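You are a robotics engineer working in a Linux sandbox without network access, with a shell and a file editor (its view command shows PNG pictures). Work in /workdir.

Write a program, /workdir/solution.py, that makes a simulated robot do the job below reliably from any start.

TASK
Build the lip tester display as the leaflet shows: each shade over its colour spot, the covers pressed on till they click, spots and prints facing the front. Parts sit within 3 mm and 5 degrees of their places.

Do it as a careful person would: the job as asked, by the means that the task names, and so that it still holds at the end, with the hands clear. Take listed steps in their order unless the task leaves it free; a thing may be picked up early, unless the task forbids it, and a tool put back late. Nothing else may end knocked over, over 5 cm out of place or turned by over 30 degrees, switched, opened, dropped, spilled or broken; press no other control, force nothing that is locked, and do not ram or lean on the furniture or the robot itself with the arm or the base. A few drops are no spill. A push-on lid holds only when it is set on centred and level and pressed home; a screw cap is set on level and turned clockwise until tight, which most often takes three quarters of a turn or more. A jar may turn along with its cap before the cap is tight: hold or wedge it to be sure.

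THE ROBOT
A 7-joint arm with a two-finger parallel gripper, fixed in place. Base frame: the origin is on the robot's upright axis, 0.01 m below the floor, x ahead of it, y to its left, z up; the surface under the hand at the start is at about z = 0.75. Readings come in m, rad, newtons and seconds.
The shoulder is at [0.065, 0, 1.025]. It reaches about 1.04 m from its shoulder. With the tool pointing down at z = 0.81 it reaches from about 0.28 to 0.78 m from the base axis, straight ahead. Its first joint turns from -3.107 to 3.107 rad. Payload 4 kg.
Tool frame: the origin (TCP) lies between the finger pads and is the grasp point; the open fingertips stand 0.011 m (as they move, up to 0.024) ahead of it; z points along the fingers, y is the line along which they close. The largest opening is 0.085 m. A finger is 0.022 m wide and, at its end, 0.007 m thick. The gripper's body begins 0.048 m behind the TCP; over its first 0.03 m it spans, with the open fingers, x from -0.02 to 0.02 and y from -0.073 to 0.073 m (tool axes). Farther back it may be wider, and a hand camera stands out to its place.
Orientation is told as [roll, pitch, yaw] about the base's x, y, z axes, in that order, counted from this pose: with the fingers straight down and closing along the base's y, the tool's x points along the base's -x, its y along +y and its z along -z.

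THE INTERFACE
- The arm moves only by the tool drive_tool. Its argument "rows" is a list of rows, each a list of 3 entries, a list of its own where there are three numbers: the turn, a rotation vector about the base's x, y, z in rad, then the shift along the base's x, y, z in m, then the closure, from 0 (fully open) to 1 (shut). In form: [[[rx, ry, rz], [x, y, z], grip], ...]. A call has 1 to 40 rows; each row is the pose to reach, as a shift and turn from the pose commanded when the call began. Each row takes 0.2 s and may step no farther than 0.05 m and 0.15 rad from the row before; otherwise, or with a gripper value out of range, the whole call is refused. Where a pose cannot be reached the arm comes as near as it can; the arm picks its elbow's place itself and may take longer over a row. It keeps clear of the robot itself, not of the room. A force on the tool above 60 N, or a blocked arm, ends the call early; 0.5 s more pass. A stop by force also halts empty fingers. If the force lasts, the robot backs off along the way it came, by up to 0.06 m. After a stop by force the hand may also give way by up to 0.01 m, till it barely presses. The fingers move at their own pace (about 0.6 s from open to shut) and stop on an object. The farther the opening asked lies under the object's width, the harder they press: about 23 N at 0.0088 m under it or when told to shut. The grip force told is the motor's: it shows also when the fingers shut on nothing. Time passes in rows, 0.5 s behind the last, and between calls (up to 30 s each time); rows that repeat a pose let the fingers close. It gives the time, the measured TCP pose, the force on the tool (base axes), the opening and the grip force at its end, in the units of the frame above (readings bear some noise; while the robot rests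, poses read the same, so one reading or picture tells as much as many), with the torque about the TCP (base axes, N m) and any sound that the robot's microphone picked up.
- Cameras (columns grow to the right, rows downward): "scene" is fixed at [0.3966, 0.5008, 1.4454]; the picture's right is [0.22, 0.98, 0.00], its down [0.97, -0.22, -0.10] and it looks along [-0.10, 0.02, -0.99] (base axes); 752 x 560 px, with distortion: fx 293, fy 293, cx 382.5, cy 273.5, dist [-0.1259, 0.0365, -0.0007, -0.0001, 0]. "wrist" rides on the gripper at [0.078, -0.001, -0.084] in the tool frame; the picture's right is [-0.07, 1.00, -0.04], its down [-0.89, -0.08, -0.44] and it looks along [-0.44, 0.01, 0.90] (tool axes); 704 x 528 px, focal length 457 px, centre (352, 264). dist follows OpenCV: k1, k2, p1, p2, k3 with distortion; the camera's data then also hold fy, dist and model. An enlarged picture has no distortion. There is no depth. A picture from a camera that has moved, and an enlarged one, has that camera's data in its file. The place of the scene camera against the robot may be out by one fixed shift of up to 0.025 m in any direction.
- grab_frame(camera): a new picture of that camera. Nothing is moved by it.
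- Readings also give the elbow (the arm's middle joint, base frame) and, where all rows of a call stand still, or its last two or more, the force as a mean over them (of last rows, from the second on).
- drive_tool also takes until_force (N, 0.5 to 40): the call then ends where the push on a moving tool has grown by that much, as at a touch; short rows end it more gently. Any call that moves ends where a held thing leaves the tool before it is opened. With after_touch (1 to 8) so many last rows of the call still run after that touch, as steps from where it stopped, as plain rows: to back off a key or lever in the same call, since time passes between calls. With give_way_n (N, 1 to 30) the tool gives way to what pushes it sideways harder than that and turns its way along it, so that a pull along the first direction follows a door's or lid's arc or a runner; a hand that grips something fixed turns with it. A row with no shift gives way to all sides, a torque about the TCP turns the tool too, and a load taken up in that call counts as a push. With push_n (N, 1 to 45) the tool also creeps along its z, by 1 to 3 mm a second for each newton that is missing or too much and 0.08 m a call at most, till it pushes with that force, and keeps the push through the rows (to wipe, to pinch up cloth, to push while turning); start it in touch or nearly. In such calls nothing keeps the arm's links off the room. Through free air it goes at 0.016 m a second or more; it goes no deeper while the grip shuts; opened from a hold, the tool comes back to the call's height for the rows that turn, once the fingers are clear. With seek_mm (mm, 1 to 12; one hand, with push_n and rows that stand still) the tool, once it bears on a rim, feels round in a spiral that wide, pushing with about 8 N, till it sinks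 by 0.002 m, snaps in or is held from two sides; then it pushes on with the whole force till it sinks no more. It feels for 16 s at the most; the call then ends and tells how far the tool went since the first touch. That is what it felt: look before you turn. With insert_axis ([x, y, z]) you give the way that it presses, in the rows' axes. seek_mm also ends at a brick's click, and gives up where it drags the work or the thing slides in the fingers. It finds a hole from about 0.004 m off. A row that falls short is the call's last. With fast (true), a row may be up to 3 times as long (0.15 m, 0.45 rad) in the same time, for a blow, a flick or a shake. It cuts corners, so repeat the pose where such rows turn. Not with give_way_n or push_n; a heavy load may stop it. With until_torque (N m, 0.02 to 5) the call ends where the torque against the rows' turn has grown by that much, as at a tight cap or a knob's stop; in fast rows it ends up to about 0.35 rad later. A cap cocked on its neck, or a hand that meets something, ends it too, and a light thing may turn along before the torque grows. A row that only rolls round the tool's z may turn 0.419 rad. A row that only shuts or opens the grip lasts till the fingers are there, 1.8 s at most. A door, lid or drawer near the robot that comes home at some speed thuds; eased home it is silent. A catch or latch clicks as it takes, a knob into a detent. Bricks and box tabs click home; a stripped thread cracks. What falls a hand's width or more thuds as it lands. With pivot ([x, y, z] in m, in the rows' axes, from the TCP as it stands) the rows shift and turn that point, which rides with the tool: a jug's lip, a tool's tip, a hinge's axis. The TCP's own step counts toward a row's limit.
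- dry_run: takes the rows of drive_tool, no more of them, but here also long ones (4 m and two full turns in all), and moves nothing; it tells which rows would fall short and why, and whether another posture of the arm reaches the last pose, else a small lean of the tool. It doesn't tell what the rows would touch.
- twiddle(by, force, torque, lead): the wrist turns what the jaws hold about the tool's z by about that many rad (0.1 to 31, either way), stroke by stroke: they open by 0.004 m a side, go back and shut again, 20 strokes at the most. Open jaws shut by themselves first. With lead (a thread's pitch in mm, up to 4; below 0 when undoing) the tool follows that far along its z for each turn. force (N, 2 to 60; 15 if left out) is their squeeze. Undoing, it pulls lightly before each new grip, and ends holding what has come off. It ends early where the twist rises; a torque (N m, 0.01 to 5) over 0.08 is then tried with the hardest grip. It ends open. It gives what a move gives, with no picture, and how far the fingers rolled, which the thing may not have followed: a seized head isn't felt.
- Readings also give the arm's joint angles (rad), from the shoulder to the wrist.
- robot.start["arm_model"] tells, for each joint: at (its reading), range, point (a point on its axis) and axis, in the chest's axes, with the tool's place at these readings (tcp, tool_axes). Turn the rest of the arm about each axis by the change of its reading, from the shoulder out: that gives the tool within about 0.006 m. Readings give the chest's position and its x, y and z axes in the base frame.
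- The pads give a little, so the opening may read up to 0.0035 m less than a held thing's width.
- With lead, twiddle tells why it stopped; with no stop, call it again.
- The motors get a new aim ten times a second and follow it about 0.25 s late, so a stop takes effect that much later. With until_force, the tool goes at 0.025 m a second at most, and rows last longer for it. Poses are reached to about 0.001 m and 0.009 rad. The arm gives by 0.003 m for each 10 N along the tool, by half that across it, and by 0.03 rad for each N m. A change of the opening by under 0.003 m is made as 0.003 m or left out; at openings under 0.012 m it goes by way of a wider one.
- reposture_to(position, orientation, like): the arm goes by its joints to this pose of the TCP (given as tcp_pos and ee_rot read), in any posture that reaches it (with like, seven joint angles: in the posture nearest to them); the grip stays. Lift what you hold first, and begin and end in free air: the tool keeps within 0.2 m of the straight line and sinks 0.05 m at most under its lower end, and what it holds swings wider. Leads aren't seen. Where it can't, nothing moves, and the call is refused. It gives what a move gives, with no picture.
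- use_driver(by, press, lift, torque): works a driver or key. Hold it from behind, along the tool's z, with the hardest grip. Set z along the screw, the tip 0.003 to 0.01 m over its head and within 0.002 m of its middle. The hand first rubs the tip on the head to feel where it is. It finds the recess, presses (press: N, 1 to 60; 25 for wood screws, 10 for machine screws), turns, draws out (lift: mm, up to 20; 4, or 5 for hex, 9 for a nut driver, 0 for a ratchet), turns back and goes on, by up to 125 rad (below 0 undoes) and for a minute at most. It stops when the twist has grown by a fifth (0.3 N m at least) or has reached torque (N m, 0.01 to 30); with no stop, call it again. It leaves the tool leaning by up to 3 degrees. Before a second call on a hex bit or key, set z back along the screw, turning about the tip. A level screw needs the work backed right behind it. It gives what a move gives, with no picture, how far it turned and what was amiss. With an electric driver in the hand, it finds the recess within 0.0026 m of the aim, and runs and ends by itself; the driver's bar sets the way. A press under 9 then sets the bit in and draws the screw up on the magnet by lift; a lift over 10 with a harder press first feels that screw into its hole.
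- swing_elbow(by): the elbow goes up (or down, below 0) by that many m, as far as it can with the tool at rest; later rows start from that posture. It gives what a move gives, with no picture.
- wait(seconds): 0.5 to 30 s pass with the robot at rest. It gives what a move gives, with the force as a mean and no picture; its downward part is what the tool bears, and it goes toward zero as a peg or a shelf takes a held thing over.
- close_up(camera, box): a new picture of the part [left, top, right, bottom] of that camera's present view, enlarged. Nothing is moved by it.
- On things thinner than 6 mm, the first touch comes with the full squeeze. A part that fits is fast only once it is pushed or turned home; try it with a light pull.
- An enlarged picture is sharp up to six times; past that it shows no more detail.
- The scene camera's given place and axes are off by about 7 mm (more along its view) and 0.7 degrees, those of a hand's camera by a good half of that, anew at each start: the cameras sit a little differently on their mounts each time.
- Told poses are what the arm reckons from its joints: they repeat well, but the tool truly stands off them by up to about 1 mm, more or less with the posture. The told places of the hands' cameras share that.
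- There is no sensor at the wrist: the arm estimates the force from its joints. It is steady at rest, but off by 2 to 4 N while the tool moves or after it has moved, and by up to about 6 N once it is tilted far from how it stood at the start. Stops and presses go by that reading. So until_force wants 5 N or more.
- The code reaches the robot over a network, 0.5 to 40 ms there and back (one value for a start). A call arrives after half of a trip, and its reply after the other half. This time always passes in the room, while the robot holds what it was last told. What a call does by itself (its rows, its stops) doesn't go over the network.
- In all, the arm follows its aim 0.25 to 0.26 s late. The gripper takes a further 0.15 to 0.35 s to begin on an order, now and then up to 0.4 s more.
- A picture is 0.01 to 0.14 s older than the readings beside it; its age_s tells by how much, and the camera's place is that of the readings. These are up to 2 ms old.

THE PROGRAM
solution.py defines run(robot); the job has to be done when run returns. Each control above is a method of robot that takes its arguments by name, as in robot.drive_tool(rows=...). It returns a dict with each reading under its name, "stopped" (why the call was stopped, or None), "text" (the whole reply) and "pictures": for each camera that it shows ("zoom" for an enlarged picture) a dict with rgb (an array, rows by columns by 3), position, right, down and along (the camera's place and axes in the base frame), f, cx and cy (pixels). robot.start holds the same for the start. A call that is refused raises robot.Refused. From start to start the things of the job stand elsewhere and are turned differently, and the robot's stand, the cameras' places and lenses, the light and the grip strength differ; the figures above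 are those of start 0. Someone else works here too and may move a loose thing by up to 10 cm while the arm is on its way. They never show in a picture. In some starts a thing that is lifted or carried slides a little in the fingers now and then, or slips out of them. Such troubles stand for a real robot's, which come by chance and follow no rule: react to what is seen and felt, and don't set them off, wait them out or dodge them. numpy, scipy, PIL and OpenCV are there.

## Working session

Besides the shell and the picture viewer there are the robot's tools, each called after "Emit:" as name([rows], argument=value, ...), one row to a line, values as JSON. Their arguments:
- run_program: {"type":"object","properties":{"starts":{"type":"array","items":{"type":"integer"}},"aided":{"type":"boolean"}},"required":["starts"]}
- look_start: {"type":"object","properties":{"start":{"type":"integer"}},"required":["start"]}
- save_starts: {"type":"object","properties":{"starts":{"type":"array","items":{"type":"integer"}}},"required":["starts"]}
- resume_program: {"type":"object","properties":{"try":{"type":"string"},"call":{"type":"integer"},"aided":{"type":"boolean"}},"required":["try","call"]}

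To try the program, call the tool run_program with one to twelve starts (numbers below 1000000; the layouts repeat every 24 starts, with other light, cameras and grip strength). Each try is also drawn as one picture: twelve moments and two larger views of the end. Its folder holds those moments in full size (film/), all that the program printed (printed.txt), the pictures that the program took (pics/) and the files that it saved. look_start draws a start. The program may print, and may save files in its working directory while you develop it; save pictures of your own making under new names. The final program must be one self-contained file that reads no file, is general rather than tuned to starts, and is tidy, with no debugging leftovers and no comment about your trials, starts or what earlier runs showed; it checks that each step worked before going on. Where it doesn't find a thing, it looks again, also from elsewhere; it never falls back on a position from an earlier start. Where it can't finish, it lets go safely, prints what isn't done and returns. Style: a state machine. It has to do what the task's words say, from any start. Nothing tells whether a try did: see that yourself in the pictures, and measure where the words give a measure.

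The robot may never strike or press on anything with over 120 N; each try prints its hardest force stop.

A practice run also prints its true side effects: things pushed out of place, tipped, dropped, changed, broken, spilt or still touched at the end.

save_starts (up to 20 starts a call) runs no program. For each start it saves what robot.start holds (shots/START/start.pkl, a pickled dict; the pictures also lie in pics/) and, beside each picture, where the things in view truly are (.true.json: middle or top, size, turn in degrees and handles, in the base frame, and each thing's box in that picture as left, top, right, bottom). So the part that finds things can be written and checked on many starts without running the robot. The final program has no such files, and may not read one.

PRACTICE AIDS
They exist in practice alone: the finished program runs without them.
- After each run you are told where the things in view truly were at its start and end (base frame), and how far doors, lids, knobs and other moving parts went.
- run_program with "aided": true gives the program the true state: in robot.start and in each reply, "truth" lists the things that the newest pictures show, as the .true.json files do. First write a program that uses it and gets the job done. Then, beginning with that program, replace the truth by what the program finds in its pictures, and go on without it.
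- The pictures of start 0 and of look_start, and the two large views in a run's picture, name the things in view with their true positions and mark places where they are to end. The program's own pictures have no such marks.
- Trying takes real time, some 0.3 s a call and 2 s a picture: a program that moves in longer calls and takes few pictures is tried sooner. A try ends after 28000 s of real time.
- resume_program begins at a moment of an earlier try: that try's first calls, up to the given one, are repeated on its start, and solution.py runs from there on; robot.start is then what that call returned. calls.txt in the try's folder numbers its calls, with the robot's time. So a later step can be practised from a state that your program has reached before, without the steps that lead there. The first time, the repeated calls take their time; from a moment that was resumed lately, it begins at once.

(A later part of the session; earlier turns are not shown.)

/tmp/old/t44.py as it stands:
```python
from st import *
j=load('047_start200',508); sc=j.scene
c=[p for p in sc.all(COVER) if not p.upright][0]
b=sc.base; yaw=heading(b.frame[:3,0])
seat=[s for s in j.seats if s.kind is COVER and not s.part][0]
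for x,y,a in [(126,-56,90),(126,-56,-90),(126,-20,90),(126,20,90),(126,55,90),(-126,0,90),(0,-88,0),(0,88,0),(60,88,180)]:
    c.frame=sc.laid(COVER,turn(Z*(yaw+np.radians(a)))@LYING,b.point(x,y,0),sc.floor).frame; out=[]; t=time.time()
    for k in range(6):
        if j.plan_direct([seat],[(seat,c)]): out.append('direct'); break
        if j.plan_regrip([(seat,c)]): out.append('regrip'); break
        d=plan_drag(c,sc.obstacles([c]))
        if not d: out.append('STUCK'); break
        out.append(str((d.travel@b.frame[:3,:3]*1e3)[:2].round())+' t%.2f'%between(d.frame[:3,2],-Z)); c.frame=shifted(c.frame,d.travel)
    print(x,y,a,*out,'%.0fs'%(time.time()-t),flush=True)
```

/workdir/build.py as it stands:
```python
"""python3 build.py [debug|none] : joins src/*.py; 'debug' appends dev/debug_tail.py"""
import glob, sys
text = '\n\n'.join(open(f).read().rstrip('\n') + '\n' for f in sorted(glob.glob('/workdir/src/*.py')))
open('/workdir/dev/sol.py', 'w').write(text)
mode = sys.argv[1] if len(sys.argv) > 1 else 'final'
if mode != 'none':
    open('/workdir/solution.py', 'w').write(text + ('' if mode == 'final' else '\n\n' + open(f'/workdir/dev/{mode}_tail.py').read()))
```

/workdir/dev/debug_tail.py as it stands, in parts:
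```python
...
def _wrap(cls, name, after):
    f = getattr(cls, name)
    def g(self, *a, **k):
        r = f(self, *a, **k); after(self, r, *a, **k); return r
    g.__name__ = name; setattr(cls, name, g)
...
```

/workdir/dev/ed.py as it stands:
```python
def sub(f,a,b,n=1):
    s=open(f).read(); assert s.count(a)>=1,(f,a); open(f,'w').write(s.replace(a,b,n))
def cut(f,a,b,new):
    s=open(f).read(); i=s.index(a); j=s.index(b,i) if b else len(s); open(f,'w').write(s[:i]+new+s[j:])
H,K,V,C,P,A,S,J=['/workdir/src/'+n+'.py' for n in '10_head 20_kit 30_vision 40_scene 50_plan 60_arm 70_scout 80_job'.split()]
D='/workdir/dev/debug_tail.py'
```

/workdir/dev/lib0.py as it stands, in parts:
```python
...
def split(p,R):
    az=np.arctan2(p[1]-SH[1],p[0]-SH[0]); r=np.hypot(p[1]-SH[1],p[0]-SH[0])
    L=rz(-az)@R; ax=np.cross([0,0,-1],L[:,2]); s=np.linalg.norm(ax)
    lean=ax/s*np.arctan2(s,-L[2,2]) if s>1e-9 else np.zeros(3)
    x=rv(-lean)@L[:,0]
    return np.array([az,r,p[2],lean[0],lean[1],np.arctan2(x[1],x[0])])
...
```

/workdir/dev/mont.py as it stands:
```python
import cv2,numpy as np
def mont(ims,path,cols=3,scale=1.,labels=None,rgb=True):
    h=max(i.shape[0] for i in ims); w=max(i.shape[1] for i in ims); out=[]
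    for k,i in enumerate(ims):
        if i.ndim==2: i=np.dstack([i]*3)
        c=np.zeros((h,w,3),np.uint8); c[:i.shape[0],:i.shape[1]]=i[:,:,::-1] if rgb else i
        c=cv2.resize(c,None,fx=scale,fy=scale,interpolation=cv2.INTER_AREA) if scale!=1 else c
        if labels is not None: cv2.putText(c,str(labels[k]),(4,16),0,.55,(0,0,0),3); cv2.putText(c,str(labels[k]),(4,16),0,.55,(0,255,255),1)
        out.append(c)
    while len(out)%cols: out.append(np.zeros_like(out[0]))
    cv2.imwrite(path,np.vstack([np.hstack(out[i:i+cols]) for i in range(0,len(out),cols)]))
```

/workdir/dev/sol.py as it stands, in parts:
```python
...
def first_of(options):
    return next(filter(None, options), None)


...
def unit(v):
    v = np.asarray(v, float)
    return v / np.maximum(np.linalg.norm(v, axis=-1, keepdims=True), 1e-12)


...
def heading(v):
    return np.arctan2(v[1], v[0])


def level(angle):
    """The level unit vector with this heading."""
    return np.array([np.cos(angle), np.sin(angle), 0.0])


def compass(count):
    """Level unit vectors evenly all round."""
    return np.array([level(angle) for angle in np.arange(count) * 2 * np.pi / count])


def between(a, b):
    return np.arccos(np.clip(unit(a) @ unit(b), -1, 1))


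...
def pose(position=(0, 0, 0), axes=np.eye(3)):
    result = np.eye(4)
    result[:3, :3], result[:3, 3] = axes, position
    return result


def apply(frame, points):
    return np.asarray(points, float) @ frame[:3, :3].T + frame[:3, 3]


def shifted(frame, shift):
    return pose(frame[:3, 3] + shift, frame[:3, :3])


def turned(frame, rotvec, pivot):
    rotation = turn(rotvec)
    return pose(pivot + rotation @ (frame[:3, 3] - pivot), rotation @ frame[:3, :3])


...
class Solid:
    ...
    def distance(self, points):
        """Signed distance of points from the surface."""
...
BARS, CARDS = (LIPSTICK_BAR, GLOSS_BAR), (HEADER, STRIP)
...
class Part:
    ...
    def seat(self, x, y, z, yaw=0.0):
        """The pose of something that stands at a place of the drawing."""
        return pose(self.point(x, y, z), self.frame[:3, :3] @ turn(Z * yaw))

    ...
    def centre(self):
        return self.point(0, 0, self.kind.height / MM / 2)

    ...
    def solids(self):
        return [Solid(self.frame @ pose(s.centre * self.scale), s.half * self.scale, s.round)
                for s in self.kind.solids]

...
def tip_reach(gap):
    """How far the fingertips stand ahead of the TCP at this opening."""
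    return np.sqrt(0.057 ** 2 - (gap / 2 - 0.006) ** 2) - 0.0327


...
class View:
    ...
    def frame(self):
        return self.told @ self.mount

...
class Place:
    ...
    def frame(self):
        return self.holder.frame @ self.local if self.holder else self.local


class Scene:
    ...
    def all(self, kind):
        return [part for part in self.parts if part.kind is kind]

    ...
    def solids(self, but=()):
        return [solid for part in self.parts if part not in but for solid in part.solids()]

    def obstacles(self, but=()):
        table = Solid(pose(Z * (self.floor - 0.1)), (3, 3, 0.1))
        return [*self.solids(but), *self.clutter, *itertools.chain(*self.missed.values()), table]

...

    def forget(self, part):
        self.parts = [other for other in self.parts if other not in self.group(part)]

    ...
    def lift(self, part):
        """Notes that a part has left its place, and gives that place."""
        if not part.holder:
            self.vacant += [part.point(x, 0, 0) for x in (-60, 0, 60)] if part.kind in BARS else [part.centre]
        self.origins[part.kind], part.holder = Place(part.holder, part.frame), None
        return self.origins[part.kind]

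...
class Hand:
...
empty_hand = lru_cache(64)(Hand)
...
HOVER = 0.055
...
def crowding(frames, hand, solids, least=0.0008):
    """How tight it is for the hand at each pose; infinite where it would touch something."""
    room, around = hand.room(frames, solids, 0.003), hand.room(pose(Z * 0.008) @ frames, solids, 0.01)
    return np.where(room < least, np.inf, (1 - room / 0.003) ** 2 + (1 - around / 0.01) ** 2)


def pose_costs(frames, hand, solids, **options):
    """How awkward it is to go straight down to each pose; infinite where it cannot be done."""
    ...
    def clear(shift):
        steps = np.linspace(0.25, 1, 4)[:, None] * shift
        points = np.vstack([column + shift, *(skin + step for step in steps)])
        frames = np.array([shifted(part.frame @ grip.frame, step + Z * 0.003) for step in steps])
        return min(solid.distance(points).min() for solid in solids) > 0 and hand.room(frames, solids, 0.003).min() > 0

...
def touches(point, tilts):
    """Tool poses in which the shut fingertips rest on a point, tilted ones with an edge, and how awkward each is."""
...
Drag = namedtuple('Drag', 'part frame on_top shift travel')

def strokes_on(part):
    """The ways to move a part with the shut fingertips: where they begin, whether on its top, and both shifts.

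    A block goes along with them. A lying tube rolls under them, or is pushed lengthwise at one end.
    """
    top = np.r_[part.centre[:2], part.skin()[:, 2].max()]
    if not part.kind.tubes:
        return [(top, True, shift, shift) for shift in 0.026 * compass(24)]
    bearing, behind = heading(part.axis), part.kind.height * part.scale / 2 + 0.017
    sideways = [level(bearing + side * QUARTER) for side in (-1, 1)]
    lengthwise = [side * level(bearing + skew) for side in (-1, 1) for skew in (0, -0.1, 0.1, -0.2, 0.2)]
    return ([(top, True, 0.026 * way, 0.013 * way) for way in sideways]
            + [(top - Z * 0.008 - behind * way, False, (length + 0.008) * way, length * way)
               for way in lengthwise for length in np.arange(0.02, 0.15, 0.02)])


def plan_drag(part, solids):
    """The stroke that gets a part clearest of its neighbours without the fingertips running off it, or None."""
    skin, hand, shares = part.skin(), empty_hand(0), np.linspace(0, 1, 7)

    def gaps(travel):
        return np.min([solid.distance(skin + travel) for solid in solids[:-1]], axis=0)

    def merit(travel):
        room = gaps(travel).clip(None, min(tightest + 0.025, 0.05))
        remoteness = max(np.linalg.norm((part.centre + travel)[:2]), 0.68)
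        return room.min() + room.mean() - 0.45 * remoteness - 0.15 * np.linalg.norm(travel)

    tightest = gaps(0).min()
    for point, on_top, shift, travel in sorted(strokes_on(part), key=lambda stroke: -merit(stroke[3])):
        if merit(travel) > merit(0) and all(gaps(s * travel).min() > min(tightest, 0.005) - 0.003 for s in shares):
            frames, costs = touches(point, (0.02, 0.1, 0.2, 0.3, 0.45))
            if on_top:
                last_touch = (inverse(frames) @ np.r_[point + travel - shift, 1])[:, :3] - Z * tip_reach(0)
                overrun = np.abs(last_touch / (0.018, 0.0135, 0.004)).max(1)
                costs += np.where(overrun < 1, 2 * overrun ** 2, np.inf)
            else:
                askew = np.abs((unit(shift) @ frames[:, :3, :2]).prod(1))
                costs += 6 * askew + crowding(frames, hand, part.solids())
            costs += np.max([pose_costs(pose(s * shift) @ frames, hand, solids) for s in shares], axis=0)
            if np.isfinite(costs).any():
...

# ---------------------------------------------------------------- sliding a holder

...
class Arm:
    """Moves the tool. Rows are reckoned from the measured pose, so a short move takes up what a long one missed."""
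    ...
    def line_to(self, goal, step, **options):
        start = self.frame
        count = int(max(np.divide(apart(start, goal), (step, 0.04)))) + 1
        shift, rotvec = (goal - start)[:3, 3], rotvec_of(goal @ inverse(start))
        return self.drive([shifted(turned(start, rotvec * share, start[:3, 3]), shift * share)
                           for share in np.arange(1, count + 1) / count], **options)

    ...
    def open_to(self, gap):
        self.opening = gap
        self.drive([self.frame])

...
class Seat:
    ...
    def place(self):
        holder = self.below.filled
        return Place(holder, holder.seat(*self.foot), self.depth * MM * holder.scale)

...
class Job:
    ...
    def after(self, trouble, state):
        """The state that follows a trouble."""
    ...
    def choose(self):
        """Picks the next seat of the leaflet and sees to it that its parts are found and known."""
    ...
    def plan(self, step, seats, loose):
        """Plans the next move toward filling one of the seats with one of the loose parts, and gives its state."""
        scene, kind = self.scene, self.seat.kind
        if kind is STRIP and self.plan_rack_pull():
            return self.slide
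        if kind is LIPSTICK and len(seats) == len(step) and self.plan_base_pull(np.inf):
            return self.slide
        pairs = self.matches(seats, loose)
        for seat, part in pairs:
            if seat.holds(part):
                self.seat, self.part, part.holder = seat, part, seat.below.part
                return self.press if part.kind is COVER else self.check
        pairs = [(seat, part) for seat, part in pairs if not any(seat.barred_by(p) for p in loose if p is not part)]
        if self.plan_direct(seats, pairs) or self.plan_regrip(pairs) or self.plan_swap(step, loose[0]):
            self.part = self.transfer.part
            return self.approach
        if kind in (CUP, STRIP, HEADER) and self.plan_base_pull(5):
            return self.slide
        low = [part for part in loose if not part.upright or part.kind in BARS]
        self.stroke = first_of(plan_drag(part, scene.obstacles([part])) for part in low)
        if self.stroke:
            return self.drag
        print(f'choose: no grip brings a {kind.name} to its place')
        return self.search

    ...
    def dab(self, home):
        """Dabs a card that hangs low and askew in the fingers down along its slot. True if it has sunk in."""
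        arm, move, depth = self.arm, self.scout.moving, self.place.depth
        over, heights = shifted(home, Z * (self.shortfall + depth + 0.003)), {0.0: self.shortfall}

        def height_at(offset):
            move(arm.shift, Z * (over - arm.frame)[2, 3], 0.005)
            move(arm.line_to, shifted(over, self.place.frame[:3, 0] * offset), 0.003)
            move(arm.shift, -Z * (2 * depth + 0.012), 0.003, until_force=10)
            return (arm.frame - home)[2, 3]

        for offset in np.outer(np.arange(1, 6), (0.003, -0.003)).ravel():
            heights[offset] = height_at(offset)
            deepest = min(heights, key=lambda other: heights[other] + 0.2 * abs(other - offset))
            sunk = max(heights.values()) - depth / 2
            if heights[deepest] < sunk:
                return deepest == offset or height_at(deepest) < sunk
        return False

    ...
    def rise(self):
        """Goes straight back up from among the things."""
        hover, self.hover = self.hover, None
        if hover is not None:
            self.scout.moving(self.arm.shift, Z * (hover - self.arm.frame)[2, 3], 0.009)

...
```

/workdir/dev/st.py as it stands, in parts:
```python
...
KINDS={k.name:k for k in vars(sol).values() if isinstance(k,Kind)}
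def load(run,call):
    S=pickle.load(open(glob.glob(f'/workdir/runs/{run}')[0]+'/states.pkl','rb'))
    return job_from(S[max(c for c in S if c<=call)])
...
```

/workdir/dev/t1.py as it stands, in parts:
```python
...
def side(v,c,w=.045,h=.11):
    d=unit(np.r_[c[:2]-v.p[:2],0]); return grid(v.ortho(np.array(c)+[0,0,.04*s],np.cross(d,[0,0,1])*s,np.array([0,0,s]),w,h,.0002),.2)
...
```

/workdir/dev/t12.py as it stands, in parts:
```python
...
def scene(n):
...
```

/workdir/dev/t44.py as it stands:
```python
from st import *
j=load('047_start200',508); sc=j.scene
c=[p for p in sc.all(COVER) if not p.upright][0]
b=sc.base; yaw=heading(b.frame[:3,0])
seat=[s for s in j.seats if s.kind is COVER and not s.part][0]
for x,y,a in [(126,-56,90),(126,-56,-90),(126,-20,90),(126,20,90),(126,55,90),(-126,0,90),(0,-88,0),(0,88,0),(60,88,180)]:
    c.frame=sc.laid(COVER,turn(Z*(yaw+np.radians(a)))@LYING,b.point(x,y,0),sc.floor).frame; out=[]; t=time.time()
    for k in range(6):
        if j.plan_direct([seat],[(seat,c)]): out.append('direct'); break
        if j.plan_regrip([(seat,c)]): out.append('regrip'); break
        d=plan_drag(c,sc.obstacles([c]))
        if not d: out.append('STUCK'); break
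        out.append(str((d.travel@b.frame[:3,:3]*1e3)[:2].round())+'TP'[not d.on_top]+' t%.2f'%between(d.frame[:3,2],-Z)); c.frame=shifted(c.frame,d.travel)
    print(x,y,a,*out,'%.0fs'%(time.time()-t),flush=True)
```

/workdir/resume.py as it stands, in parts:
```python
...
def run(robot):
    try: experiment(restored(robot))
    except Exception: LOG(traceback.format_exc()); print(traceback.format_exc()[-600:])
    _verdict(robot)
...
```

```bash
cd /workdir/dev && cat > /tmp/e.py <<'EOF'
from ed import *
cut(P, "def strokes_on(part):", "# ---------------------------------------------------------------- sliding a holder", '''def strokes_on(part):
    """The ways to move a part with the shut fingertips: where they begin, whether on its top, and both shifts.

    A block goes along with them. A lying tube rolls under them, and may also be pushed lengthwise at one end.
    """
    top, shifts = np.r_[part.centre[:2], part.skin()[:, 2].max()], list(0.026 * compass(24))
    if not part.kind.tubes:
        return [(top, True, shift, shift) for shift in shifts]
    behind, bearing = part.kind.height * part.scale / 2 + 0.017, heading(part.axis)
    shifts += [level(bearing) * length for length in (0.05, -0.05, 0.09, -0.09, 0.13, -0.13)]
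    ways = [side * level(bearing + skew) for side in (-1, 1) for skew in (0, -0.1, 0.1, -0.2, 0.2)]
    return ([(top, True, shift, (shift + part.axis * (shift @ part.axis)) / 2) for shift in shifts]
            + [(top - Z * 0.008 - behind * way, False, (length + 0.008) * way, length * way)
               for way in ways for length in np.arange(0.02, 0.15, 0.02)])


def plan_drag(part, solids):
    """The stroke that gets a part clearest of its neighbours, or None.

    On its top the fingertips go by short stages and must not run off it. Beside it they push with a flat side.
    """
    skin, hand, shares = part.skin(), empty_hand(0), np.linspace(0, 1, 6)

    def gaps(travel):
        return np.min([solid.distance(skin + travel) for solid in solids[:-1]], axis=0)

    def merit(travel):
        room = gaps(travel).clip(None, min(tightest + 0.03, 0.05))
        return room.min() + room.mean() - 0.3 * max(np.linalg.norm((part.centre + travel)[:2]), 0.68)

    def drawback(stroke):
        _, on_top, shift, travel = stroke
        return np.linalg.norm(shift) * (0.5 if on_top else 0.25) - merit(travel)

    tightest = gaps(0).min()
    for point, on_top, shift, travel in sorted(strokes_on(part), key=drawback):
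        if merit(travel) < merit(0) + 0.002 or any(gaps(s * travel).min() < tightest - 0.003 for s in shares):
            continue
        frames, costs = touches(point, (0.02, 0.1, 0.2, 0.3, 0.45))
        if on_top:
            shift, travel = np.array([shift, travel]) * min(1, 0.032 / np.linalg.norm(shift))
            last_touch = (inverse(frames) @ np.r_[point + travel - shift, 1])[:, :3] - Z * tip_reach(0)
            overrun = np.abs(last_touch / (0.018, 0.0135, 0.004)).max(1)
            costs += np.where(overrun < 1, 2 * overrun ** 2, np.inf)
        else:
            costs += 6 * np.abs((unit(shift) @ frames[:, :3, :2]).prod(1)) + crowding(frames, hand, part.solids())
        for share in shares:
            costs += pose_costs(pose(share * shift) @ frames, hand, solids) / len(shares)
        if np.isfinite(costs).any():
            return Drag(part, frames[costs.argmin()], on_top, shift, travel)
    return None


''')
sub(P, '''        for share in shares:
            costs += pose_costs(pose(share * shift) @ frames, hand, solids) / len(shares)
''', '''        for share in shares:
            left = np.isfinite(costs)
            if left.any():
                costs[left] += pose_costs(pose(share * shift) @ frames[left], hand, solids) / len(shares)
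''')
EOF
PYTHONPATH=$PYTHONPATH:. python3 /tmp/e.py && python3 ../build.py none && python3 t44.py; cat > t49.py <<'EOF'
"""the drags of old runs, planned anew"""
from st import *
import re
for f in sorted(glob.glob('/workdir/runs/0[345]*/log.txt')):
    for l in open(f):
        m=re.match(r' *(\d+) +\d+ NOTE drag (.*) \[(.*)\]',l)
        if not m: continue
        j=load(f.split('/')[-2],int(m[1])-1); sc=j.scene; t=time.time()
        low=[p for p in sc.all(KINDS[m[2]]) if (not p.upright or p.kind in BARS)]
        d=first_of(plan_drag(p,sc.obstacles([p])) for p in low)
        print(f.split('/')[-2],m[1],m[2],'was',m[3],'now',d and ((d.travel*1e3).round(),'TP'[not d.on_top],'%.2f'%between(d.frame[:3,2],-Z)),'%.0fs'%(time.time()-t),flush=True)
EOF
python3 t49.py
```

```text
126 -56 90 [ -0. -80.]P t0.02 direct 7s
126 -56 -90 [ -0. -80.]P t0.02 direct 6s
126 -20 90 [  8. -20.]T t0.02 [  -0. -120.]P t0.00 direct 13s
126 20 90 [  5. -24.]T t0.45 [  2. -26.]T t0.00 [  -0. -140.]P t0.00 direct 17s
126 55 90 [  2. -20.]P t0.02 [  2. -26.]T t0.30 [  2. -26.]T t0.02 [ -0. -32.]T t0.00 [  -0. -120.]P t0.02 direct 28s
-126 0 90 [ -8. -21.]T t0.02 [-10. -16.]T t0.02 direct 12s
0 -88 0 [ -3. -13.]T t0.02 [ -3. -13.]T t0.10 direct 20s
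0 88 0 [26.  2.]T t0.45 [20.  8.]T t0.30 [ 3. 13.]T t0.02 direct 28s
60 88 180 [-26.   1.]T t0.45 [ 3. 13.]T t0.02 [ 3. 13.]T t0.02 [39.  8.]P t0.00 direct 43s
032_start73 827 price strip was  13.  -22.5   0.  now (array([ 13., -23.,   0.]), 'T', '0.00') 0s
032_start73 846 price strip was  13.  -22.5   0.  now (array([ 13., -23.,   0.]), 'T', '0.00') 0s
032_start73 865 price strip was  13.  -22.5   0.  now (array([ 13., -23.,   0.]), 'T', '0.00') 0s
032_start73 884 price strip was  13.  -22.5   0.  now (array([ 13., -23.,   0.]), 'T', '0.00') 0s
032_start73 931 price strip was  13.  -22.5   0.  now (array([ 13., -23.,   0.]), 'T', '0.30') 0s
032_start76 606 wand cup was -20.1 -12.2  -0.1 now (array([ -3., -14.,  -0.]), 'T', '0.02') 0s
032_start78 714 price strip was -26.   0.   0. now (array([-26.,   0.,   0.]), 'T', '0.00') 0s
034_start104 439 cover was -11.5 -18.5  -0.  now (array([-65., -47.,  -0.]), 'P', '0.02') 0s
034_start104 456 cover was -19.6 -16.7  -0.2 now (array([-65., -47.,  -0.]), 'P', '0.00') 0s
039_start110 348 lipstick was 19.8 11.5  0.1 now (array([16.,  1.,  0.]), 'T', '0.20') 2s
039_start110 383 lipstick was  1.4 17.9 -0.2 now (array([10., 17., -0.]), 'P', '0.02') 0s
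043_start69 504 lip gloss was -12.6 -20.2  -0.2 now (array([-39., -70.,   0.]), 'P', '0.10') 0s
044_start141 442 lip gloss was 23.8 -9.3 -0.2 now (array([24., -9., -0.]), 'T', '0.10') 2s
044_start141 459 lip gloss was 23.1 -5.4 -0.2 now (array([23., -5., -0.]), 'T', '0.10') 1s
044_start142 722 cover was -11.4  -6.2  -0.  now (array([  63., -102.,    0.]), 'P', '0.02') 0s
044_start144 344 lipstick was  -7.7 -11.6   0.  now (array([ -8., -12.,  -0.]), 'T', '0.45') 1s
044_start144 365 lipstick was -11.8  -5.6   0.1 now (array([ -8., -12.,  -0.]), 'T', '0.45') 1s
045_start140 281 side panel was -13.   22.5   0.  now (array([-13.,  23.,   0.]), 'T', '0.00') 0s
047_start200 513 cover was -16.  -18.6  -0.1 now (array([-68., -42.,  -0.]), 'P', '0.02') 0s
047_start200 530 cover was -22.1 -10.4   1.6 now (array([-64., -48.,  -0.]), 'P', '0.02') 0s
049_start200 515 cover was -71.1 -55.2  -0.4 now (array([-68., -42.,  -0.]), 'P', '0.02') 0s
054_start320 536 cover was -11.5 -18.5  -0.1 now (array([-81., -59.,  -0.]), 'P', '0.02') 0s
054_start320 553 cover was -16.2 -17.8  -0.1 now (array([-83., -56.,  -0.]), 'P', '0.02') 0s
054_start320 580 cover was -19.9 -16.1  -0.  now (array([-67., -43.,  -0.]), 'P', '0.00') 0s
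```

```bash
cd /workdir/dev && cat > /tmp/e.py <<'EOF'
from ed import *
sub(C, '''    def forget(self, part):
''', '''    def on_table(self, point):
        """Whether a point lies over the stretch of table on which things have been seen to stand."""
        feet = np.vstack([*self.vacant, *(part.skin() for part in self.parts)])[:, :2]
        return cv2.pointPolygonTest(cv2.convexHull(feet.astype(np.float32)), point[:2].tolist(), True) > -0.02

    def forget(self, part):
''')
sub(P, "def plan_drag(part, solids):", "def plan_drag(part, scene):")
sub(P, "    skin, hand, shares = part.skin(), empty_hand(0), np.linspace(0, 1, 6)\n", "    skin, solids, hand, shares = part.skin(), scene.obstacles([part]), empty_hand(0), np.linspace(0, 1, 6)\n")
sub(P, '''        if merit(travel) < merit(0) + 0.002 or any(gaps(s * travel).min() < tightest - 0.003 for s in shares):
''', '''        if (merit(travel) < merit(0) + 0.002 or not scene.on_table(part.centre + travel)
                or any(gaps(share * travel).min() < tightest - 0.003 for share in shares)):
''')
sub(J, "plan_drag(part, scene.obstacles([part]))", "plan_drag(part, scene)")
EOF
PYTHONPATH=$PYTHONPATH:. python3 /tmp/e.py && python3 ../build.py none && sed -i 's/plan_drag(c,sc.obstacles(\[c\]))/plan_drag(c,sc)/' t44.py && sed -i 's/plan_drag(p,sc.obstacles(\[p\]))/plan_drag(p,sc)/' t49.py && python3 t49.py | grep -v strip && cat > /tmp/x1.py <<'EOF'
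def experiment(j):
    def survey(): return j.choose
    j.survey = survey; j.steps = j.steps[:6]; j.tidy = lambda: None; j.run()
EOF
cd .. && python3 resume.py 054_start320 531 /tmp/x1.py
```

```text
032_start76 606 wand cup was -20.1 -12.2  -0.1 now (array([ -3., -14.,  -0.]), 'T', '0.02') 0s
034_start104 439 cover was -11.5 -18.5  -0.  now (array([-65., -47.,  -0.]), 'P', '0.02') 0s
034_start104 456 cover was -19.6 -16.7  -0.2 now (array([-65., -47.,  -0.]), 'P', '0.00') 0s
039_start110 348 lipstick was 19.8 11.5  0.1 now (array([16.,  1.,  0.]), 'T', '0.20') 2s
039_start110 383 lipstick was  1.4 17.9 -0.2 now (array([10., 17., -0.]), 'P', '0.02') 0s
043_start69 504 lip gloss was -12.6 -20.2  -0.2 now (array([-39., -70.,   0.]), 'P', '0.10') 0s
044_start141 442 lip gloss was 23.8 -9.3 -0.2 now (array([24., -9., -0.]), 'T', '0.10') 2s
044_start141 459 lip gloss was 23.1 -5.4 -0.2 now (array([23., -5., -0.]), 'T', '0.10') 1s
044_start142 722 cover was -11.4  -6.2  -0.  now (array([-11.,  -6.,  -0.]), 'T', '0.02') 1s
044_start144 344 lipstick was  -7.7 -11.6   0.  now (array([ -8., -12.,  -0.]), 'T', '0.45') 1s
044_start144 365 lipstick was -11.8  -5.6   0.1 now (array([ -8., -12.,  -0.]), 'T', '0.45') 1s
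045_start140 281 side panel was -13.   22.5   0.  now (array([-13.,  23.,   0.]), 'T', '0.00') 0s
047_start200 513 cover was -16.  -18.6  -0.1 now (array([-68., -42.,  -0.]), 'P', '0.02') 0s
047_start200 530 cover was -22.1 -10.4   1.6 now (array([-64., -48.,  -0.]), 'P', '0.02') 0s
049_start200 515 cover was -71.1 -55.2  -0.4 now (array([-68., -42.,  -0.]), 'P', '0.02') 0s
054_start320 536 cover was -11.5 -18.5  -0.1 now (array([-81., -59.,  -0.]), 'P', '0.02') 0s
054_start320 553 cover was -16.2 -17.8  -0.1 now (array([-83., -56.,  -0.]), 'P', '0.02') 0s
054_start320 580 cover was -19.9 -16.1  -0.  now (array([-67., -43.,  -0.]), 'P', '0.00') 0s
resume 054_start320 531
```

Emit:
resume_program(try="054_start320", call=531, aided=true)

```text
start 320: the program ran to its end; ended at 978 s after 48 calls; force stops 0; side effects: none; picture: runs/055_start320/film.png
truly, at the start (base frame, m): display base middle [0.423, 0.406, 0.753], turned -54.0 degrees; stepped side panel middle [0.354, 0.673, 0.793], turned -139.0 degrees; stepped side panel middle [0.322, 0.645, 0.793], turned -139.0 degrees; lipstick bar middle [0.263, 0.33, 0.749], turned 130.0 degrees; gloss bar middle [0.146, 0.573, 0.749], turned 103.0 degrees; header card middle [0.384, 0.699, 0.853], turned 131.0 degrees; price strip middle [0.292, 0.619, 0.766], turned -49.0 degrees; matt lipstick middle [0.368, 0.142, 0.776], turned -160.0 degrees; matt lipstick middle [0.47, 0.575, 0.776], turned 103.0 degrees; matt lipstick middle [0.4, 0.207, 0.776], turned 9.0 degrees; matt lipstick middle [0.513, 0.527, 0.776], turned 56.0 degrees; sealed lip gloss middle [0.669, 0.193, 0.789], turned -29.0 degrees; sealed lip gloss middle [0.639, 0.228, 0.789], turned 92.0 degrees; sealed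 lip gloss middle [0.61, 0.262, 0.789], turned 147.0 degrees; sealed lip gloss middle [0.58, 0.296, 0.789], turned -120.0 degrees; wand cup middle [0.569, 0.505, 0.774], turned -26.0 degrees
truly, at the end (base frame, m): display base middle [0.423, 0.406, 0.753], turned -54.0 degrees; stepped side panel middle [0.493, 0.33, 0.796], turned -54.0 degrees; stepped side panel middle [0.372, 0.495, 0.796], turned -54.0 degrees; lipstick bar middle [0.412, 0.397, 0.797], turned -54.0 degrees; gloss bar middle [0.451, 0.427, 0.84], turned -54.0 degrees; header card middle [0.384, 0.699, 0.853], turned 131.0 degrees; price strip middle [0.292, 0.619, 0.766], turned -49.0 degrees; matt lipstick middle [0.374, 0.45, 0.829], turned -132.0 degrees; matt lipstick middle [0.399, 0.415, 0.829], turned 122.0 degrees; matt lipstick middle [0.425, 0.38, 0.829], turned 38.0 degrees; matt lipstick middle [0.451, 0.344, 0.829], turned 92.0 degrees; sealed lip gloss middle [0.413, 0.479, 0.88], turned 7.0 degrees; sealed lip gloss middle [0.438, 0.445, 0.88], turned 159.0 degrees; sealed lip gloss middle [0.463, 0.41, 0.88], turned -162.0 degrees; sealed lip gloss middle [0.488, 0.375, 0.88], turned -69.0 degrees; wand cup middle [0.569, 0.505, 0.774], turned -26.0 degrees
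The display is built.
```

```bash
cd /workdir && cut -c1-170 runs/055_start320/log.txt | grep -v "refit review [a-z ]*  " | head -30; cd dev; ls ../runs/055_start320/pics | grep png | tr '\n' ' '; python3 - <<'EOF'
import glob,cv2
from mont import mont
F=sorted(glob.glob('/workdir/runs/055_start320/pics/*.png')); F=[f for f in F if '/000_' not in f]
F=F[:3]+F[-3:]
mont([cv2.imread(f)[:,:,::-1].copy() for f in F],'/tmp/p.png',3,.55,[f[-14:] for f in F])
EOF
cat > /tmp/x2.py <<'EOF'
def experiment(j):
    j.choose(); t = j.transfer; part = t.part
    j.arm.opening = 0
    j.origin = j.scene.lift(part); j.scout.held, j.scout.held_gap, part.frame = part, j.arm.gap, j.arm.frame @ inverse(t.grip.frame)
    def survey(): return j.carry
    j.survey = survey; j.run()
_shift = Arm.shift
def shift(s, by, step, **o):
    r = _shift(s, by, step, **o)
    if o.get('until_force') == 10: LOG('   dab', (s.frame - _S['home'])[:3, 3] * 1e3, 'F', s.force)
    return r
Arm.shift = shift
EOF
cd .. && python3 resume.py 054_start320 716 /tmp/x2.py
```

```text
 533  893 NOTE regrip False False
 535  904   refit drag cover lying 1 0.78 d [0.2 0.3 0.1] -
 539  919 NOTE drag cover [-80.9 -58.8  -0. ]
 543  927    !! swing_elbow None None SHORT [0.199, 0.499, 0.318, 1.426, -0.478, 1.442, 0.649]
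 546  930   look_over 3 []
 546  930   refit follow display base  3 0.78 d [-0.1  0.2 -0. ] err[-0.1  0.3 -1.1] yaw 0.2 tilt 0
 546  930   refit follow display base  3 0.78 d [-0.1  0.2 -0.1] err[-0.1  0.2 -1. ] yaw 0.2 tilt 0
 546  930   refit follow display base  3 0.35 d [-1.6  1.   0. ] err[10.5 -2.  -0.9] yaw -6.7 tilt 0
 546  930   refit follow display base  3 0.33 d [ 4.3 -0.4  0. ] err[  7.3 -12.3  -0.9] yaw -0.9 tilt 0
 546  930   refit follow panel rack  3 0.91 d [-1.3  0.  -0. ] -
 546  930   refit follow panel rack  3 0.52 d [ 1.1 -2.6 -0.1] -
 546  930   refit follow panel rack  3 0.38 d [ 2.3 -0.6 -0. ] -
 546  930   refit follow panel rack  3 0.89 d [ 1.1 -1.7 -0. ] -
 546  930   refit follow tester tray  3 0.99 d [-0.1 -0.2 -0. ] -
 546  930   refit follow tester tray  3 0.99 d [-0.1 -0.2  0.1] -
 546  930   refit follow tester tray  3 0.61 d [ 0.3  0.9 -0. ] -
 546  930   refit follow tester tray  3 0.50 d [1.2 2.4 0.1] -
 546  930   refit review cover lying 3 0.56 d [ 0.   4.9 -0.7] -
 552  938   refit inspect cover lying 3 0.89 d [ 0.2  4.  -0.2] -
 552  938 CHOOSE cover (0, 0, 28)  cost 1.1 width 23 tilt 64 [18.   0.  46.3] lean 0
 554  941   refit approach cover lying 1 0.88 d [-0.3 -0.1 -0. ] -
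 557  944   refit pick cover lying 1 0.89 d [-0.7 -0.2 -0. ] -
 560  948   picked gap 21.9 q [ 0.7  0.8  0.3  1.5 -0.2  1.3  0.1] F [0.7, 0.6, 0.2]
 562  955   refit align lipstick  1 0.63 d [0.5 0.4 0. ] err[ 0.1  0.3 -1. ] yaw - tilt 0
 563  955   in hand: belief - firm 0.76 lying
 566  961    down [ 0.2 -0.2  2.7] F [3.3, 0.0, 3.5] q [-0.   1.1 -0.4  1.4 -0.7  1.3  2.3]
 570  969   refit press cover  1 0.71 d [ 2.  -1.9  0. ] -
 575  975    !! drive_tool None snap  [0.874, 0.637, 0.251, 1.473, -0.175, 1.051, 0.199]
 578  978   refit check cover  1 0.82 d [ 2.  -1.5 -0. ] -
 578  978 NOTE VERDICT ['lipstick[ 0.3  2.4 -0. ] y0 t0', 'lipstick[ 0.6  2.5 -0. ] y0 t0', 'lipstick[ 1.9  2.4 -0. ] y0 t0', 'wand cup[-61.1 235.6  -8.7] y0 t0', 'price 
579_wrist.png 581_wrist.png 583_wrist.png 590_zoom.png 593_zoom.png 595_zoom.png 597_zoom.png 599_zoom.png 601_zoom.png 603_wrist.png 606_wrist.png 611_wrist.png 612_wrist.png 620_wrist.png 628_wrist.png 629_scene.png resume 054_start320 716
```

View /tmp/p.png

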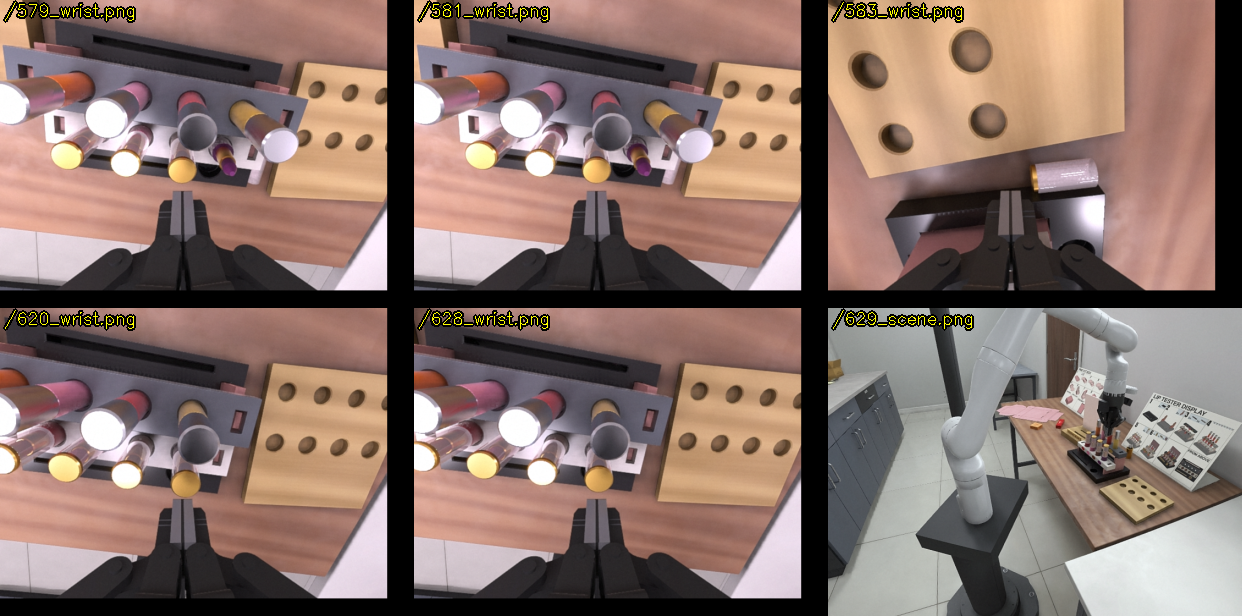

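Emit:
resume_program(try="054_start320", call=724, aided=true)

```text
start 320: the program ran to its end; ended at 1689 s after 158 calls; force stops 0; side effects: none; picture: runs/056_start320/film.png
truly, at the start (base frame, m): display base middle [0.423, 0.406, 0.753], turned -54.0 degrees; stepped side panel middle [0.354, 0.673, 0.793], turned -139.0 degrees; stepped side panel middle [0.322, 0.645, 0.793], turned -139.0 degrees; lipstick bar middle [0.263, 0.33, 0.749], turned 130.0 degrees; gloss bar middle [0.146, 0.573, 0.749], turned 103.0 degrees; header card middle [0.384, 0.699, 0.853], turned 131.0 degrees; price strip middle [0.292, 0.619, 0.766], turned -49.0 degrees; matt lipstick middle [0.368, 0.142, 0.776], turned -160.0 degrees; matt lipstick middle [0.47, 0.575, 0.776], turned 103.0 degrees; matt lipstick middle [0.4, 0.207, 0.776], turned 9.0 degrees; matt lipstick middle [0.513, 0.527, 0.776], turned 56.0 degrees; sealed lip gloss middle [0.669, 0.193, 0.789], turned -29.0 degrees; sealed lip gloss middle [0.639, 0.228, 0.789], turned 92.0 degrees; sealed lip gloss middle [0.61, 0.262, 0.789], turned 147.0 degrees; sealed lip gloss middle [0.58, 0.296, 0.789], turned -120.0 degrees; wand cup middle [0.569, 0.505, 0.774], turned -26.0 degrees
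truly, at the end (base frame, m): display base middle [0.423, 0.406, 0.753], turned -54.0 degrees; stepped side panel middle [0.493, 0.33, 0.796], turned -54.0 degrees; stepped side panel middle [0.372, 0.495, 0.796], turned -54.0 degrees; lipstick bar middle [0.411, 0.398, 0.797], turned -54.0 degrees; gloss bar middle [0.451, 0.427, 0.84], turned -54.0 degrees; header card middle [0.481, 0.448, 0.856], turned -54.0 degrees; price strip middle [0.344, 0.402, 0.769], turned -54.0 degrees; matt lipstick middle [0.373, 0.451, 0.829], turned -132.0 degrees; matt lipstick middle [0.398, 0.416, 0.829], turned 122.0 degrees; matt lipstick middle [0.424, 0.381, 0.829], turned 38.0 degrees; matt lipstick middle [0.45, 0.346, 0.829], turned 93.0 degrees; sealed lip gloss middle [0.413, 0.479, 0.88], turned 7.0 degrees; sealed lip gloss middle [0.438, 0.445, 0.88], turned 159.0 degrees; sealed lip gloss middle [0.464, 0.41, 0.88], turned -162.0 degrees; sealed lip gloss middle [0.489, 0.375, 0.88], turned -69.0 degrees; wand cup middle [0.415, 0.317, 0.782], turned -41.0 degrees
insert: the header card does not go into its place
insert: the header card does not go into its place
The display is built.
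```

```bash
cd /workdir && grep -v "refit \(review\|follow\|confirm\)" runs/056_start320/log.txt | cut -c1-200 | head -70
```

```text
 718 1304 CHOOSE header card (0, 67, 8)  cost 2.0 width 5 tilt 24 [ -5.8   0.  209.9] lean 0
 721 1318   refit align display base  1 0.68 d [ 0.4 -0.4  0. ] err[ 0.2 -0.1 -1.2] yaw 0.4 tilt 0
 721 1318   in hand: belief err[ 6.2 -8.7 11. ] yaw 0.2 tilt 6  
 725 1324    seek [ 0.7 -0.3 21.5]
 726 1341    down [ 0.1 -1.1 21.1] F [-1.4, 2.3, 6.0] q [ 0.9  0.9 -0.2  0.7  0.6  1.7  1.1]
 726 1341 TROUBLE insert the header card does not go into its place -> recover tcp [478.1 452.3 978.5] gap 5.6
 729 1344   refit align display base  1 0.68 d [ 0.6 -0.6  0. ] err[ 0.5 -0.4 -1.2] yaw 0.4 tilt 0
 729 1344   in hand: belief err[ 6.7 -8.7 10.6] yaw 0.2 tilt 7  
 733 1350    seek [ 0.1  1.  21.3]
 737 1373    dab [ 1.6 -1.8 20.9] F [-1.9, -1.2, 0.7]
 740 1378    dab [-1.   2.4 21.3] F [-1.2, 0.2, -0.6]
 743 1383    dab [ 2.9 -4.5 20.9] F [-1.0, 0.6, 0.5]
 746 1389    dab [-3.2  4.6 21.5] F [-1.1, 0.0, 0.5]
 749 1395    dab [ 4.9 -6.7 21.2] F [-0.1, 0.9, 1.0]
 752 1401    dab [-4.6  6.6 21.9] F [-1.1, 0.8, 1.1]
 755 1407    dab [ 7.4 -9.4 20.9] F [-0.6, -0.1, 1.2]
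 758 1413    dab [-6.3  9.8 21.8] F [-1.0, 1.1, 1.3]
 761 1420    dab [  8.2 -11.7  21.3] F [-0.3, 0.7, 1.7]
 764 1427    dab [-8.5 11.7 22.2] F [-0.6, 0.6, 1.0]
 764 1427    down [-8.5 11.7 22.2] F [-0.6, 0.6, 1.0] q [ 1.   1.  -0.2  0.6  0.5  1.7  1.1]
 764 1427 TROUBLE insert the header card does not go into its place -> recover tcp [469.8 464.8 979.6] gap 5.3
 768 1442   refit align panel rack  1 0.96 d [-0.2  2.   0. ] -
 768 1442   in hand: belief err[-7.4  9.4 11.3] yaw 0.2 tilt 7  
 772 1449    seek [-2.7  2.4 22.6]
 776 1474    dab [-1.6  2.8 22. ] F [2.9, -1.2, 1.6]
 779 1480    dab [ 1.4 -2.2 22.5] F [3.0, -0.6, 1.8]
 782 1486    dab [-2.4  4.3 22.3] F [3.3, -0.3, 1.7]
 785 1493    dab [ 2.7 -4.  22.6] F [2.1, 0.1, 0.7]
 788 1500    dab [-4.5  6.5 21.9] F [2.3, -1.2, 3.0]
 791 1507    dab [ 4.3 -6.6 23.3] F [2.8, 0.4, 2.2]
 794 1514    dab [-6.7  9.3 22.2] F [1.5, 0.6, 1.4]
 797 1521    dab [ 6.  -9.7 23.3] F [1.3, 0.0, 0.6]
 800 1528    dab [-8.6 12.  22.2] F [3.2, -0.6, 1.3]
 803 1536    dab [  8.1 -12.1  23.9] F [2.6, 0.2, 1.2]
 803 1536    down [  8.1 -12.1  23.9] F [2.6, 0.2, 1.2] q [ 1.   1.   0.   0.5 -0.4  1.5 -1.9]
 813 1559   look_over 3 [('ader card', [382, 642, 867], 126.0, 10)]
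 817 1564   refit inspect header card  2 0.19 d [-0.1  3.4  0.1] err[-17.9  28.2 -14. ] yaw -0.6 tilt 10
 817 1564 NOTE forget header card [364.2 666.7 852.9] 0.19
 821 1569   refit inspect header card  2 0.37 d [5.8 4.2 0. ] err[-10.8  27.3 -14. ] yaw 2.3 tilt 10
 825 1573   refit inspect header card  2 0.41 d [5.4 1.  0.1] err[ -5.3  16.1 -14.5] yaw 2.4 tilt 10
 829 1585   refit inspect header card  2 0.93 d [-0.4  0.5 -0.4] err[-0.6  0.7  0.1] yaw -0.1 tilt 10
 831 1588   study header card [381.4 642.7 867.1] None err[-0.6  0.7  0.1] yaw -0.1 tilt 10
 835 1594   look_over 2 [('ader card', [382, 642, 867], 126.0, 10)]
 837 1599 CHOOSE header card (0, 67, 8)  cost 3.4 width 5 tilt 40 [ -9.1   0.  209. ] lean 0
 839 1607   refit approach header card  1 0.92 d [ 0.6 -0.7  0.1] err[-0.1  0.6  0.2] yaw -0.1 tilt 10
 844 1614   refit pick panel rack  1 0.96 d [-0.2  0.4  0.1] -
 844 1614   picked gap 5.3 q [ 0.9  1.  -0.1  0.4 -0.4  1.5 -1.9] F [3.0, -0.7, 0.9]
 847 1628   in hand: belief err[-0.6  0.7 -0.1] yaw 0.2 tilt 1  
 850 1634    down [-0.  -0.   1.5] F [-3.1, -0.2, 0.7] q [ 1.   1.1 -0.3  0.6  0.9  1.9  1.1]
 856 1651   refit straighten header card  1 0.78 d [-3.6 -3.2  0.1] err[ 0.6 -0.3 -0.5] yaw 0.3 tilt 2
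 859 1656 NOTE again
 865 1673   refit straighten header card  1 0.92 d [ 0.  -1.   0.1] err[ 0.2 -0.1 -0.5] yaw 0.3 tilt 0
 866 1673   refit check header card  1 0.92 d [-0.1 -1.   0.1] err[ 0.1 -0.1 -0.5] yaw 0.4 tilt 0
 870 1679   look_over 2 []
 873 1688 NOTE VERDICT ['lipstick[-1.1  2.2 -0. ] y0 t0', 'lipstick[-0.8  2.3 -0. ] y0 t0', 'lipstick[-0.3  2.8 -0. ] y0 t0', 'price strip[-0.1  0.  -0.2] y0 t3']
```

```bash
cd /workdir/dev && cat > /tmp/e.py <<'EOF'
from ed import *
sub(J, "np.outer(np.arange(1, 6), (0.003, -0.003))", "np.outer(np.arange(1, 11), (0.003, -0.003))")
EOF
PYTHONPATH=$PYTHONPATH:. python3 /tmp/e.py && cd .. && python3 resume.py 054_start320 716 /tmp/x2.py
```

```text
resume 054_start320 716
```

Emit:
resume_program(try="054_start320", call=724, aided=true)

```text
start 320: the program ran to its end; ended at 1358 s after 23 calls; force stops 0; side effects: none; picture: runs/057_start320/film.png
truly, at the start (base frame, m): display base middle [0.423, 0.406, 0.753], turned -54.0 degrees; stepped side panel middle [0.354, 0.673, 0.793], turned -139.0 degrees; stepped side panel middle [0.322, 0.645, 0.793], turned -139.0 degrees; lipstick bar middle [0.263, 0.33, 0.749], turned 130.0 degrees; gloss bar middle [0.146, 0.573, 0.749], turned 103.0 degrees; header card middle [0.384, 0.699, 0.853], turned 131.0 degrees; price strip middle [0.292, 0.619, 0.766], turned -49.0 degrees; matt lipstick middle [0.368, 0.142, 0.776], turned -160.0 degrees; matt lipstick middle [0.47, 0.575, 0.776], turned 103.0 degrees; matt lipstick middle [0.4, 0.207, 0.776], turned 9.0 degrees; matt lipstick middle [0.513, 0.527, 0.776], turned 56.0 degrees; sealed lip gloss middle [0.669, 0.193, 0.789], turned -29.0 degrees; sealed lip gloss middle [0.639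, 0.228, 0.789], turned 92.0 degrees; sealed lip gloss middle [0.61, 0.262, 0.789], turned 147.0 degrees; sealed lip gloss middle [0.58, 0.296, 0.789], turned -120.0 degrees; wand cup middle [0.569, 0.505, 0.774], turned -26.0 degrees
truly, at the end (base frame, m): display base middle [0.423, 0.406, 0.753], turned -54.0 degrees; stepped side panel middle [0.493, 0.33, 0.796], turned -54.0 degrees; stepped side panel middle [0.372, 0.495, 0.796], turned -54.0 degrees; lipstick bar middle [0.411, 0.398, 0.797], turned -54.0 degrees; gloss bar middle [0.451, 0.427, 0.84], turned -54.0 degrees; header card middle [0.481, 0.448, 0.856], turned -54.0 degrees; price strip middle [0.344, 0.402, 0.769], turned -54.0 degrees; matt lipstick middle [0.373, 0.451, 0.829], turned -132.0 degrees; matt lipstick middle [0.398, 0.416, 0.829], turned 122.0 degrees; matt lipstick middle [0.424, 0.381, 0.829], turned 38.0 degrees; matt lipstick middle [0.45, 0.346, 0.829], turned 93.0 degrees; sealed lip gloss middle [0.413, 0.479, 0.88], turned 7.0 degrees; sealed lip gloss middle [0.438, 0.445, 0.88], turned 159.0 degrees; sealed lip gloss middle [0.464, 0.41, 0.88], turned -162.0 degrees; sealed lip gloss middle [0.489, 0.375, 0.88], turned -69.0 degrees; wand cup middle [0.415, 0.317, 0.782], turned -41.0 degrees
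The display is built.
```

```bash
cd /workdir && grep -v "refit \(review\|follow\|confirm\)" runs/057_start320/log.txt | cut -c1-150 | head -70
```

```text
 718 1304 CHOOSE header card (0, 67, 8)  cost 2.0 width 5 tilt 24 [ -5.8   0.  209.9] lean 0
 721 1318   refit align display base  1 0.79 d [ 0.6 -0.8 -0. ] err[ 0.5 -0.6 -1.2] yaw 0.3 tilt 0
 721 1318   in hand: belief err[-1.5  1.  -0.2] yaw 0.5 tilt 0  
 724 1325    down [-1.4  1.5  0.8] F [-0.6, 0.4, 1.4] q [ 0.9  1.  -0.3  0.7  0.6  1.7  1.1]
 730 1341   refit straighten header card  1 0.87 d [-0.8 -1.5  0. ] err[-0.7 -0.5 -0.6] yaw 0.3 tilt 0
 731 1341   refit check header card  1 0.87 d [-0.8 -1.6  0. ] err[-0.7 -0.5 -0.6] yaw 0.3 tilt 0
 735 1348   look_over 2 []
 738 1357 NOTE VERDICT ['lipstick[-1.1  2.2 -0. ] y0 t0', 'lipstick[-0.8  2.3 -0. ] y0 t0', 'lipstick[-0.3  2.8 -0. ] y0 t0', 'price strip[-0.1  0.  -
```

```bash
cd /workdir && cat > /tmp/x3.py <<'EOF'
def until_choose(j, state):
    while state and state != j.choose:
        try: state = state()
        except Trouble as t: state = j.after(t, state)
def experiment(j):
    j.choose(); t = j.transfer; part = t.part; arm = j.arm
    arm.opening = 0
    j.origin = j.scene.lift(part); j.scout.held, j.scout.held_gap, part.frame = part, arm.gap, arm.frame @ inverse(t.grip.frame)
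    until_choose(j, j.carry)
    for sag, tilt in ((0.019, 0.035), (0.018, 0.0), (0.011, -0.07), (0.011, 0.12)):
        if not j.seat.part: LOG('NOTE not seated'); break
        LOG('NOTE CASE', sag, tilt); j.tries.clear(); j.misses = 0; j.seat.part = None; j.place, j.parking = j.seat.place, False
        home = j.place.frame @ t.grip.frame; pick = shifted(turned(home, home[:3, 1] * tilt, apply(home, Z * .018)), Z * sag)
        arm.opening = 0.032; j.scout.travel(shifted(pick, Z * 0.04)); arm.line_to(pick, .005); arm.open_to(0)
        j.origin = j.scene.lift(part); j.scout.held, j.scout.held_gap, part.frame = part, arm.gap, arm.frame @ inverse(t.grip.frame)
        j.hover = shifted(home, Z * HOVER)
        try: j.rise()
        except Trouble as e: LOG('NOTE', e); break
        until_choose(j, j.carry)
_shift = Arm.shift
def shift(s, by, step, **o):
    r = _shift(s, by, step, **o)
    if o.get('until_force') == 10: _S.setdefault('dabs', []).append('%.0f:%.0f' % ((s.frame - _S['home'])[:2, 3] @ [.588, -.809] * 1e3, (s.frame - _S['home'])[2, 3] * 1e3))
    return r
Arm.shift = shift
_wrap(Job, 'dab', lambda s, r, home: LOG('NOTE dab', r, *_S.pop('dabs')))
EOF
python3 resume.py 054_start320 716 /tmp/x3.py
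```

```text
resume 054_start320 716
```

Emit:
resume_program(try="054_start320", call=724, aided=true)

```text
start 320: the program ran to its end; ended at 1385 s after 35 calls; force stops 0; side effects: none; picture: runs/058_start320/film.png
truly, at the start (base frame, m): display base middle [0.423, 0.406, 0.753], turned -54.0 degrees; stepped side panel middle [0.354, 0.673, 0.793], turned -139.0 degrees; stepped side panel middle [0.322, 0.645, 0.793], turned -139.0 degrees; lipstick bar middle [0.263, 0.33, 0.749], turned 130.0 degrees; gloss bar middle [0.146, 0.573, 0.749], turned 103.0 degrees; header card middle [0.384, 0.699, 0.853], turned 131.0 degrees; price strip middle [0.292, 0.619, 0.766], turned -49.0 degrees; matt lipstick middle [0.368, 0.142, 0.776], turned -160.0 degrees; matt lipstick middle [0.47, 0.575, 0.776], turned 103.0 degrees; matt lipstick middle [0.4, 0.207, 0.776], turned 9.0 degrees; matt lipstick middle [0.513, 0.527, 0.776], turned 56.0 degrees; sealed lip gloss middle [0.669, 0.193, 0.789], turned -29.0 degrees; sealed lip gloss middle [0.639, 0.228, 0.789], turned 92.0 degrees; sealed lip gloss middle [0.61, 0.262, 0.789], turned 147.0 degrees; sealed lip gloss middle [0.58, 0.296, 0.789], turned -120.0 degrees; wand cup middle [0.569, 0.505, 0.774], turned -26.0 degrees
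truly, at the end (base frame, m): display base middle [0.423, 0.406, 0.753], turned -54.0 degrees; stepped side panel middle [0.493, 0.33, 0.796], turned -54.0 degrees; stepped side panel middle [0.372, 0.495, 0.796], turned -54.0 degrees; lipstick bar middle [0.411, 0.398, 0.797], turned -54.0 degrees; gloss bar middle [0.451, 0.427, 0.84], turned -54.0 degrees; header card middle [0.485, 0.439, 0.865], turned -54.0 degrees; price strip middle [0.344, 0.402, 0.769], turned -54.0 degrees; matt lipstick middle [0.373, 0.451, 0.829], turned -132.0 degrees; matt lipstick middle [0.398, 0.416, 0.829], turned 122.0 degrees; matt lipstick middle [0.424, 0.381, 0.829], turned 38.0 degrees; matt lipstick middle [0.45, 0.346, 0.829], turned 93.0 degrees; sealed lip gloss middle [0.413, 0.479, 0.88], turned 7.0 degrees; sealed lip gloss middle [0.438, 0.445, 0.88], turned 159.0 degrees; sealed lip gloss middle [0.464, 0.41, 0.88], turned -162.0 degrees; sealed lip gloss middle [0.489, 0.375, 0.88], turned -69.0 degrees; wand cup middle [0.415, 0.317, 0.782], turned -41.0 degrees
check: the header card does not sit in its place
```

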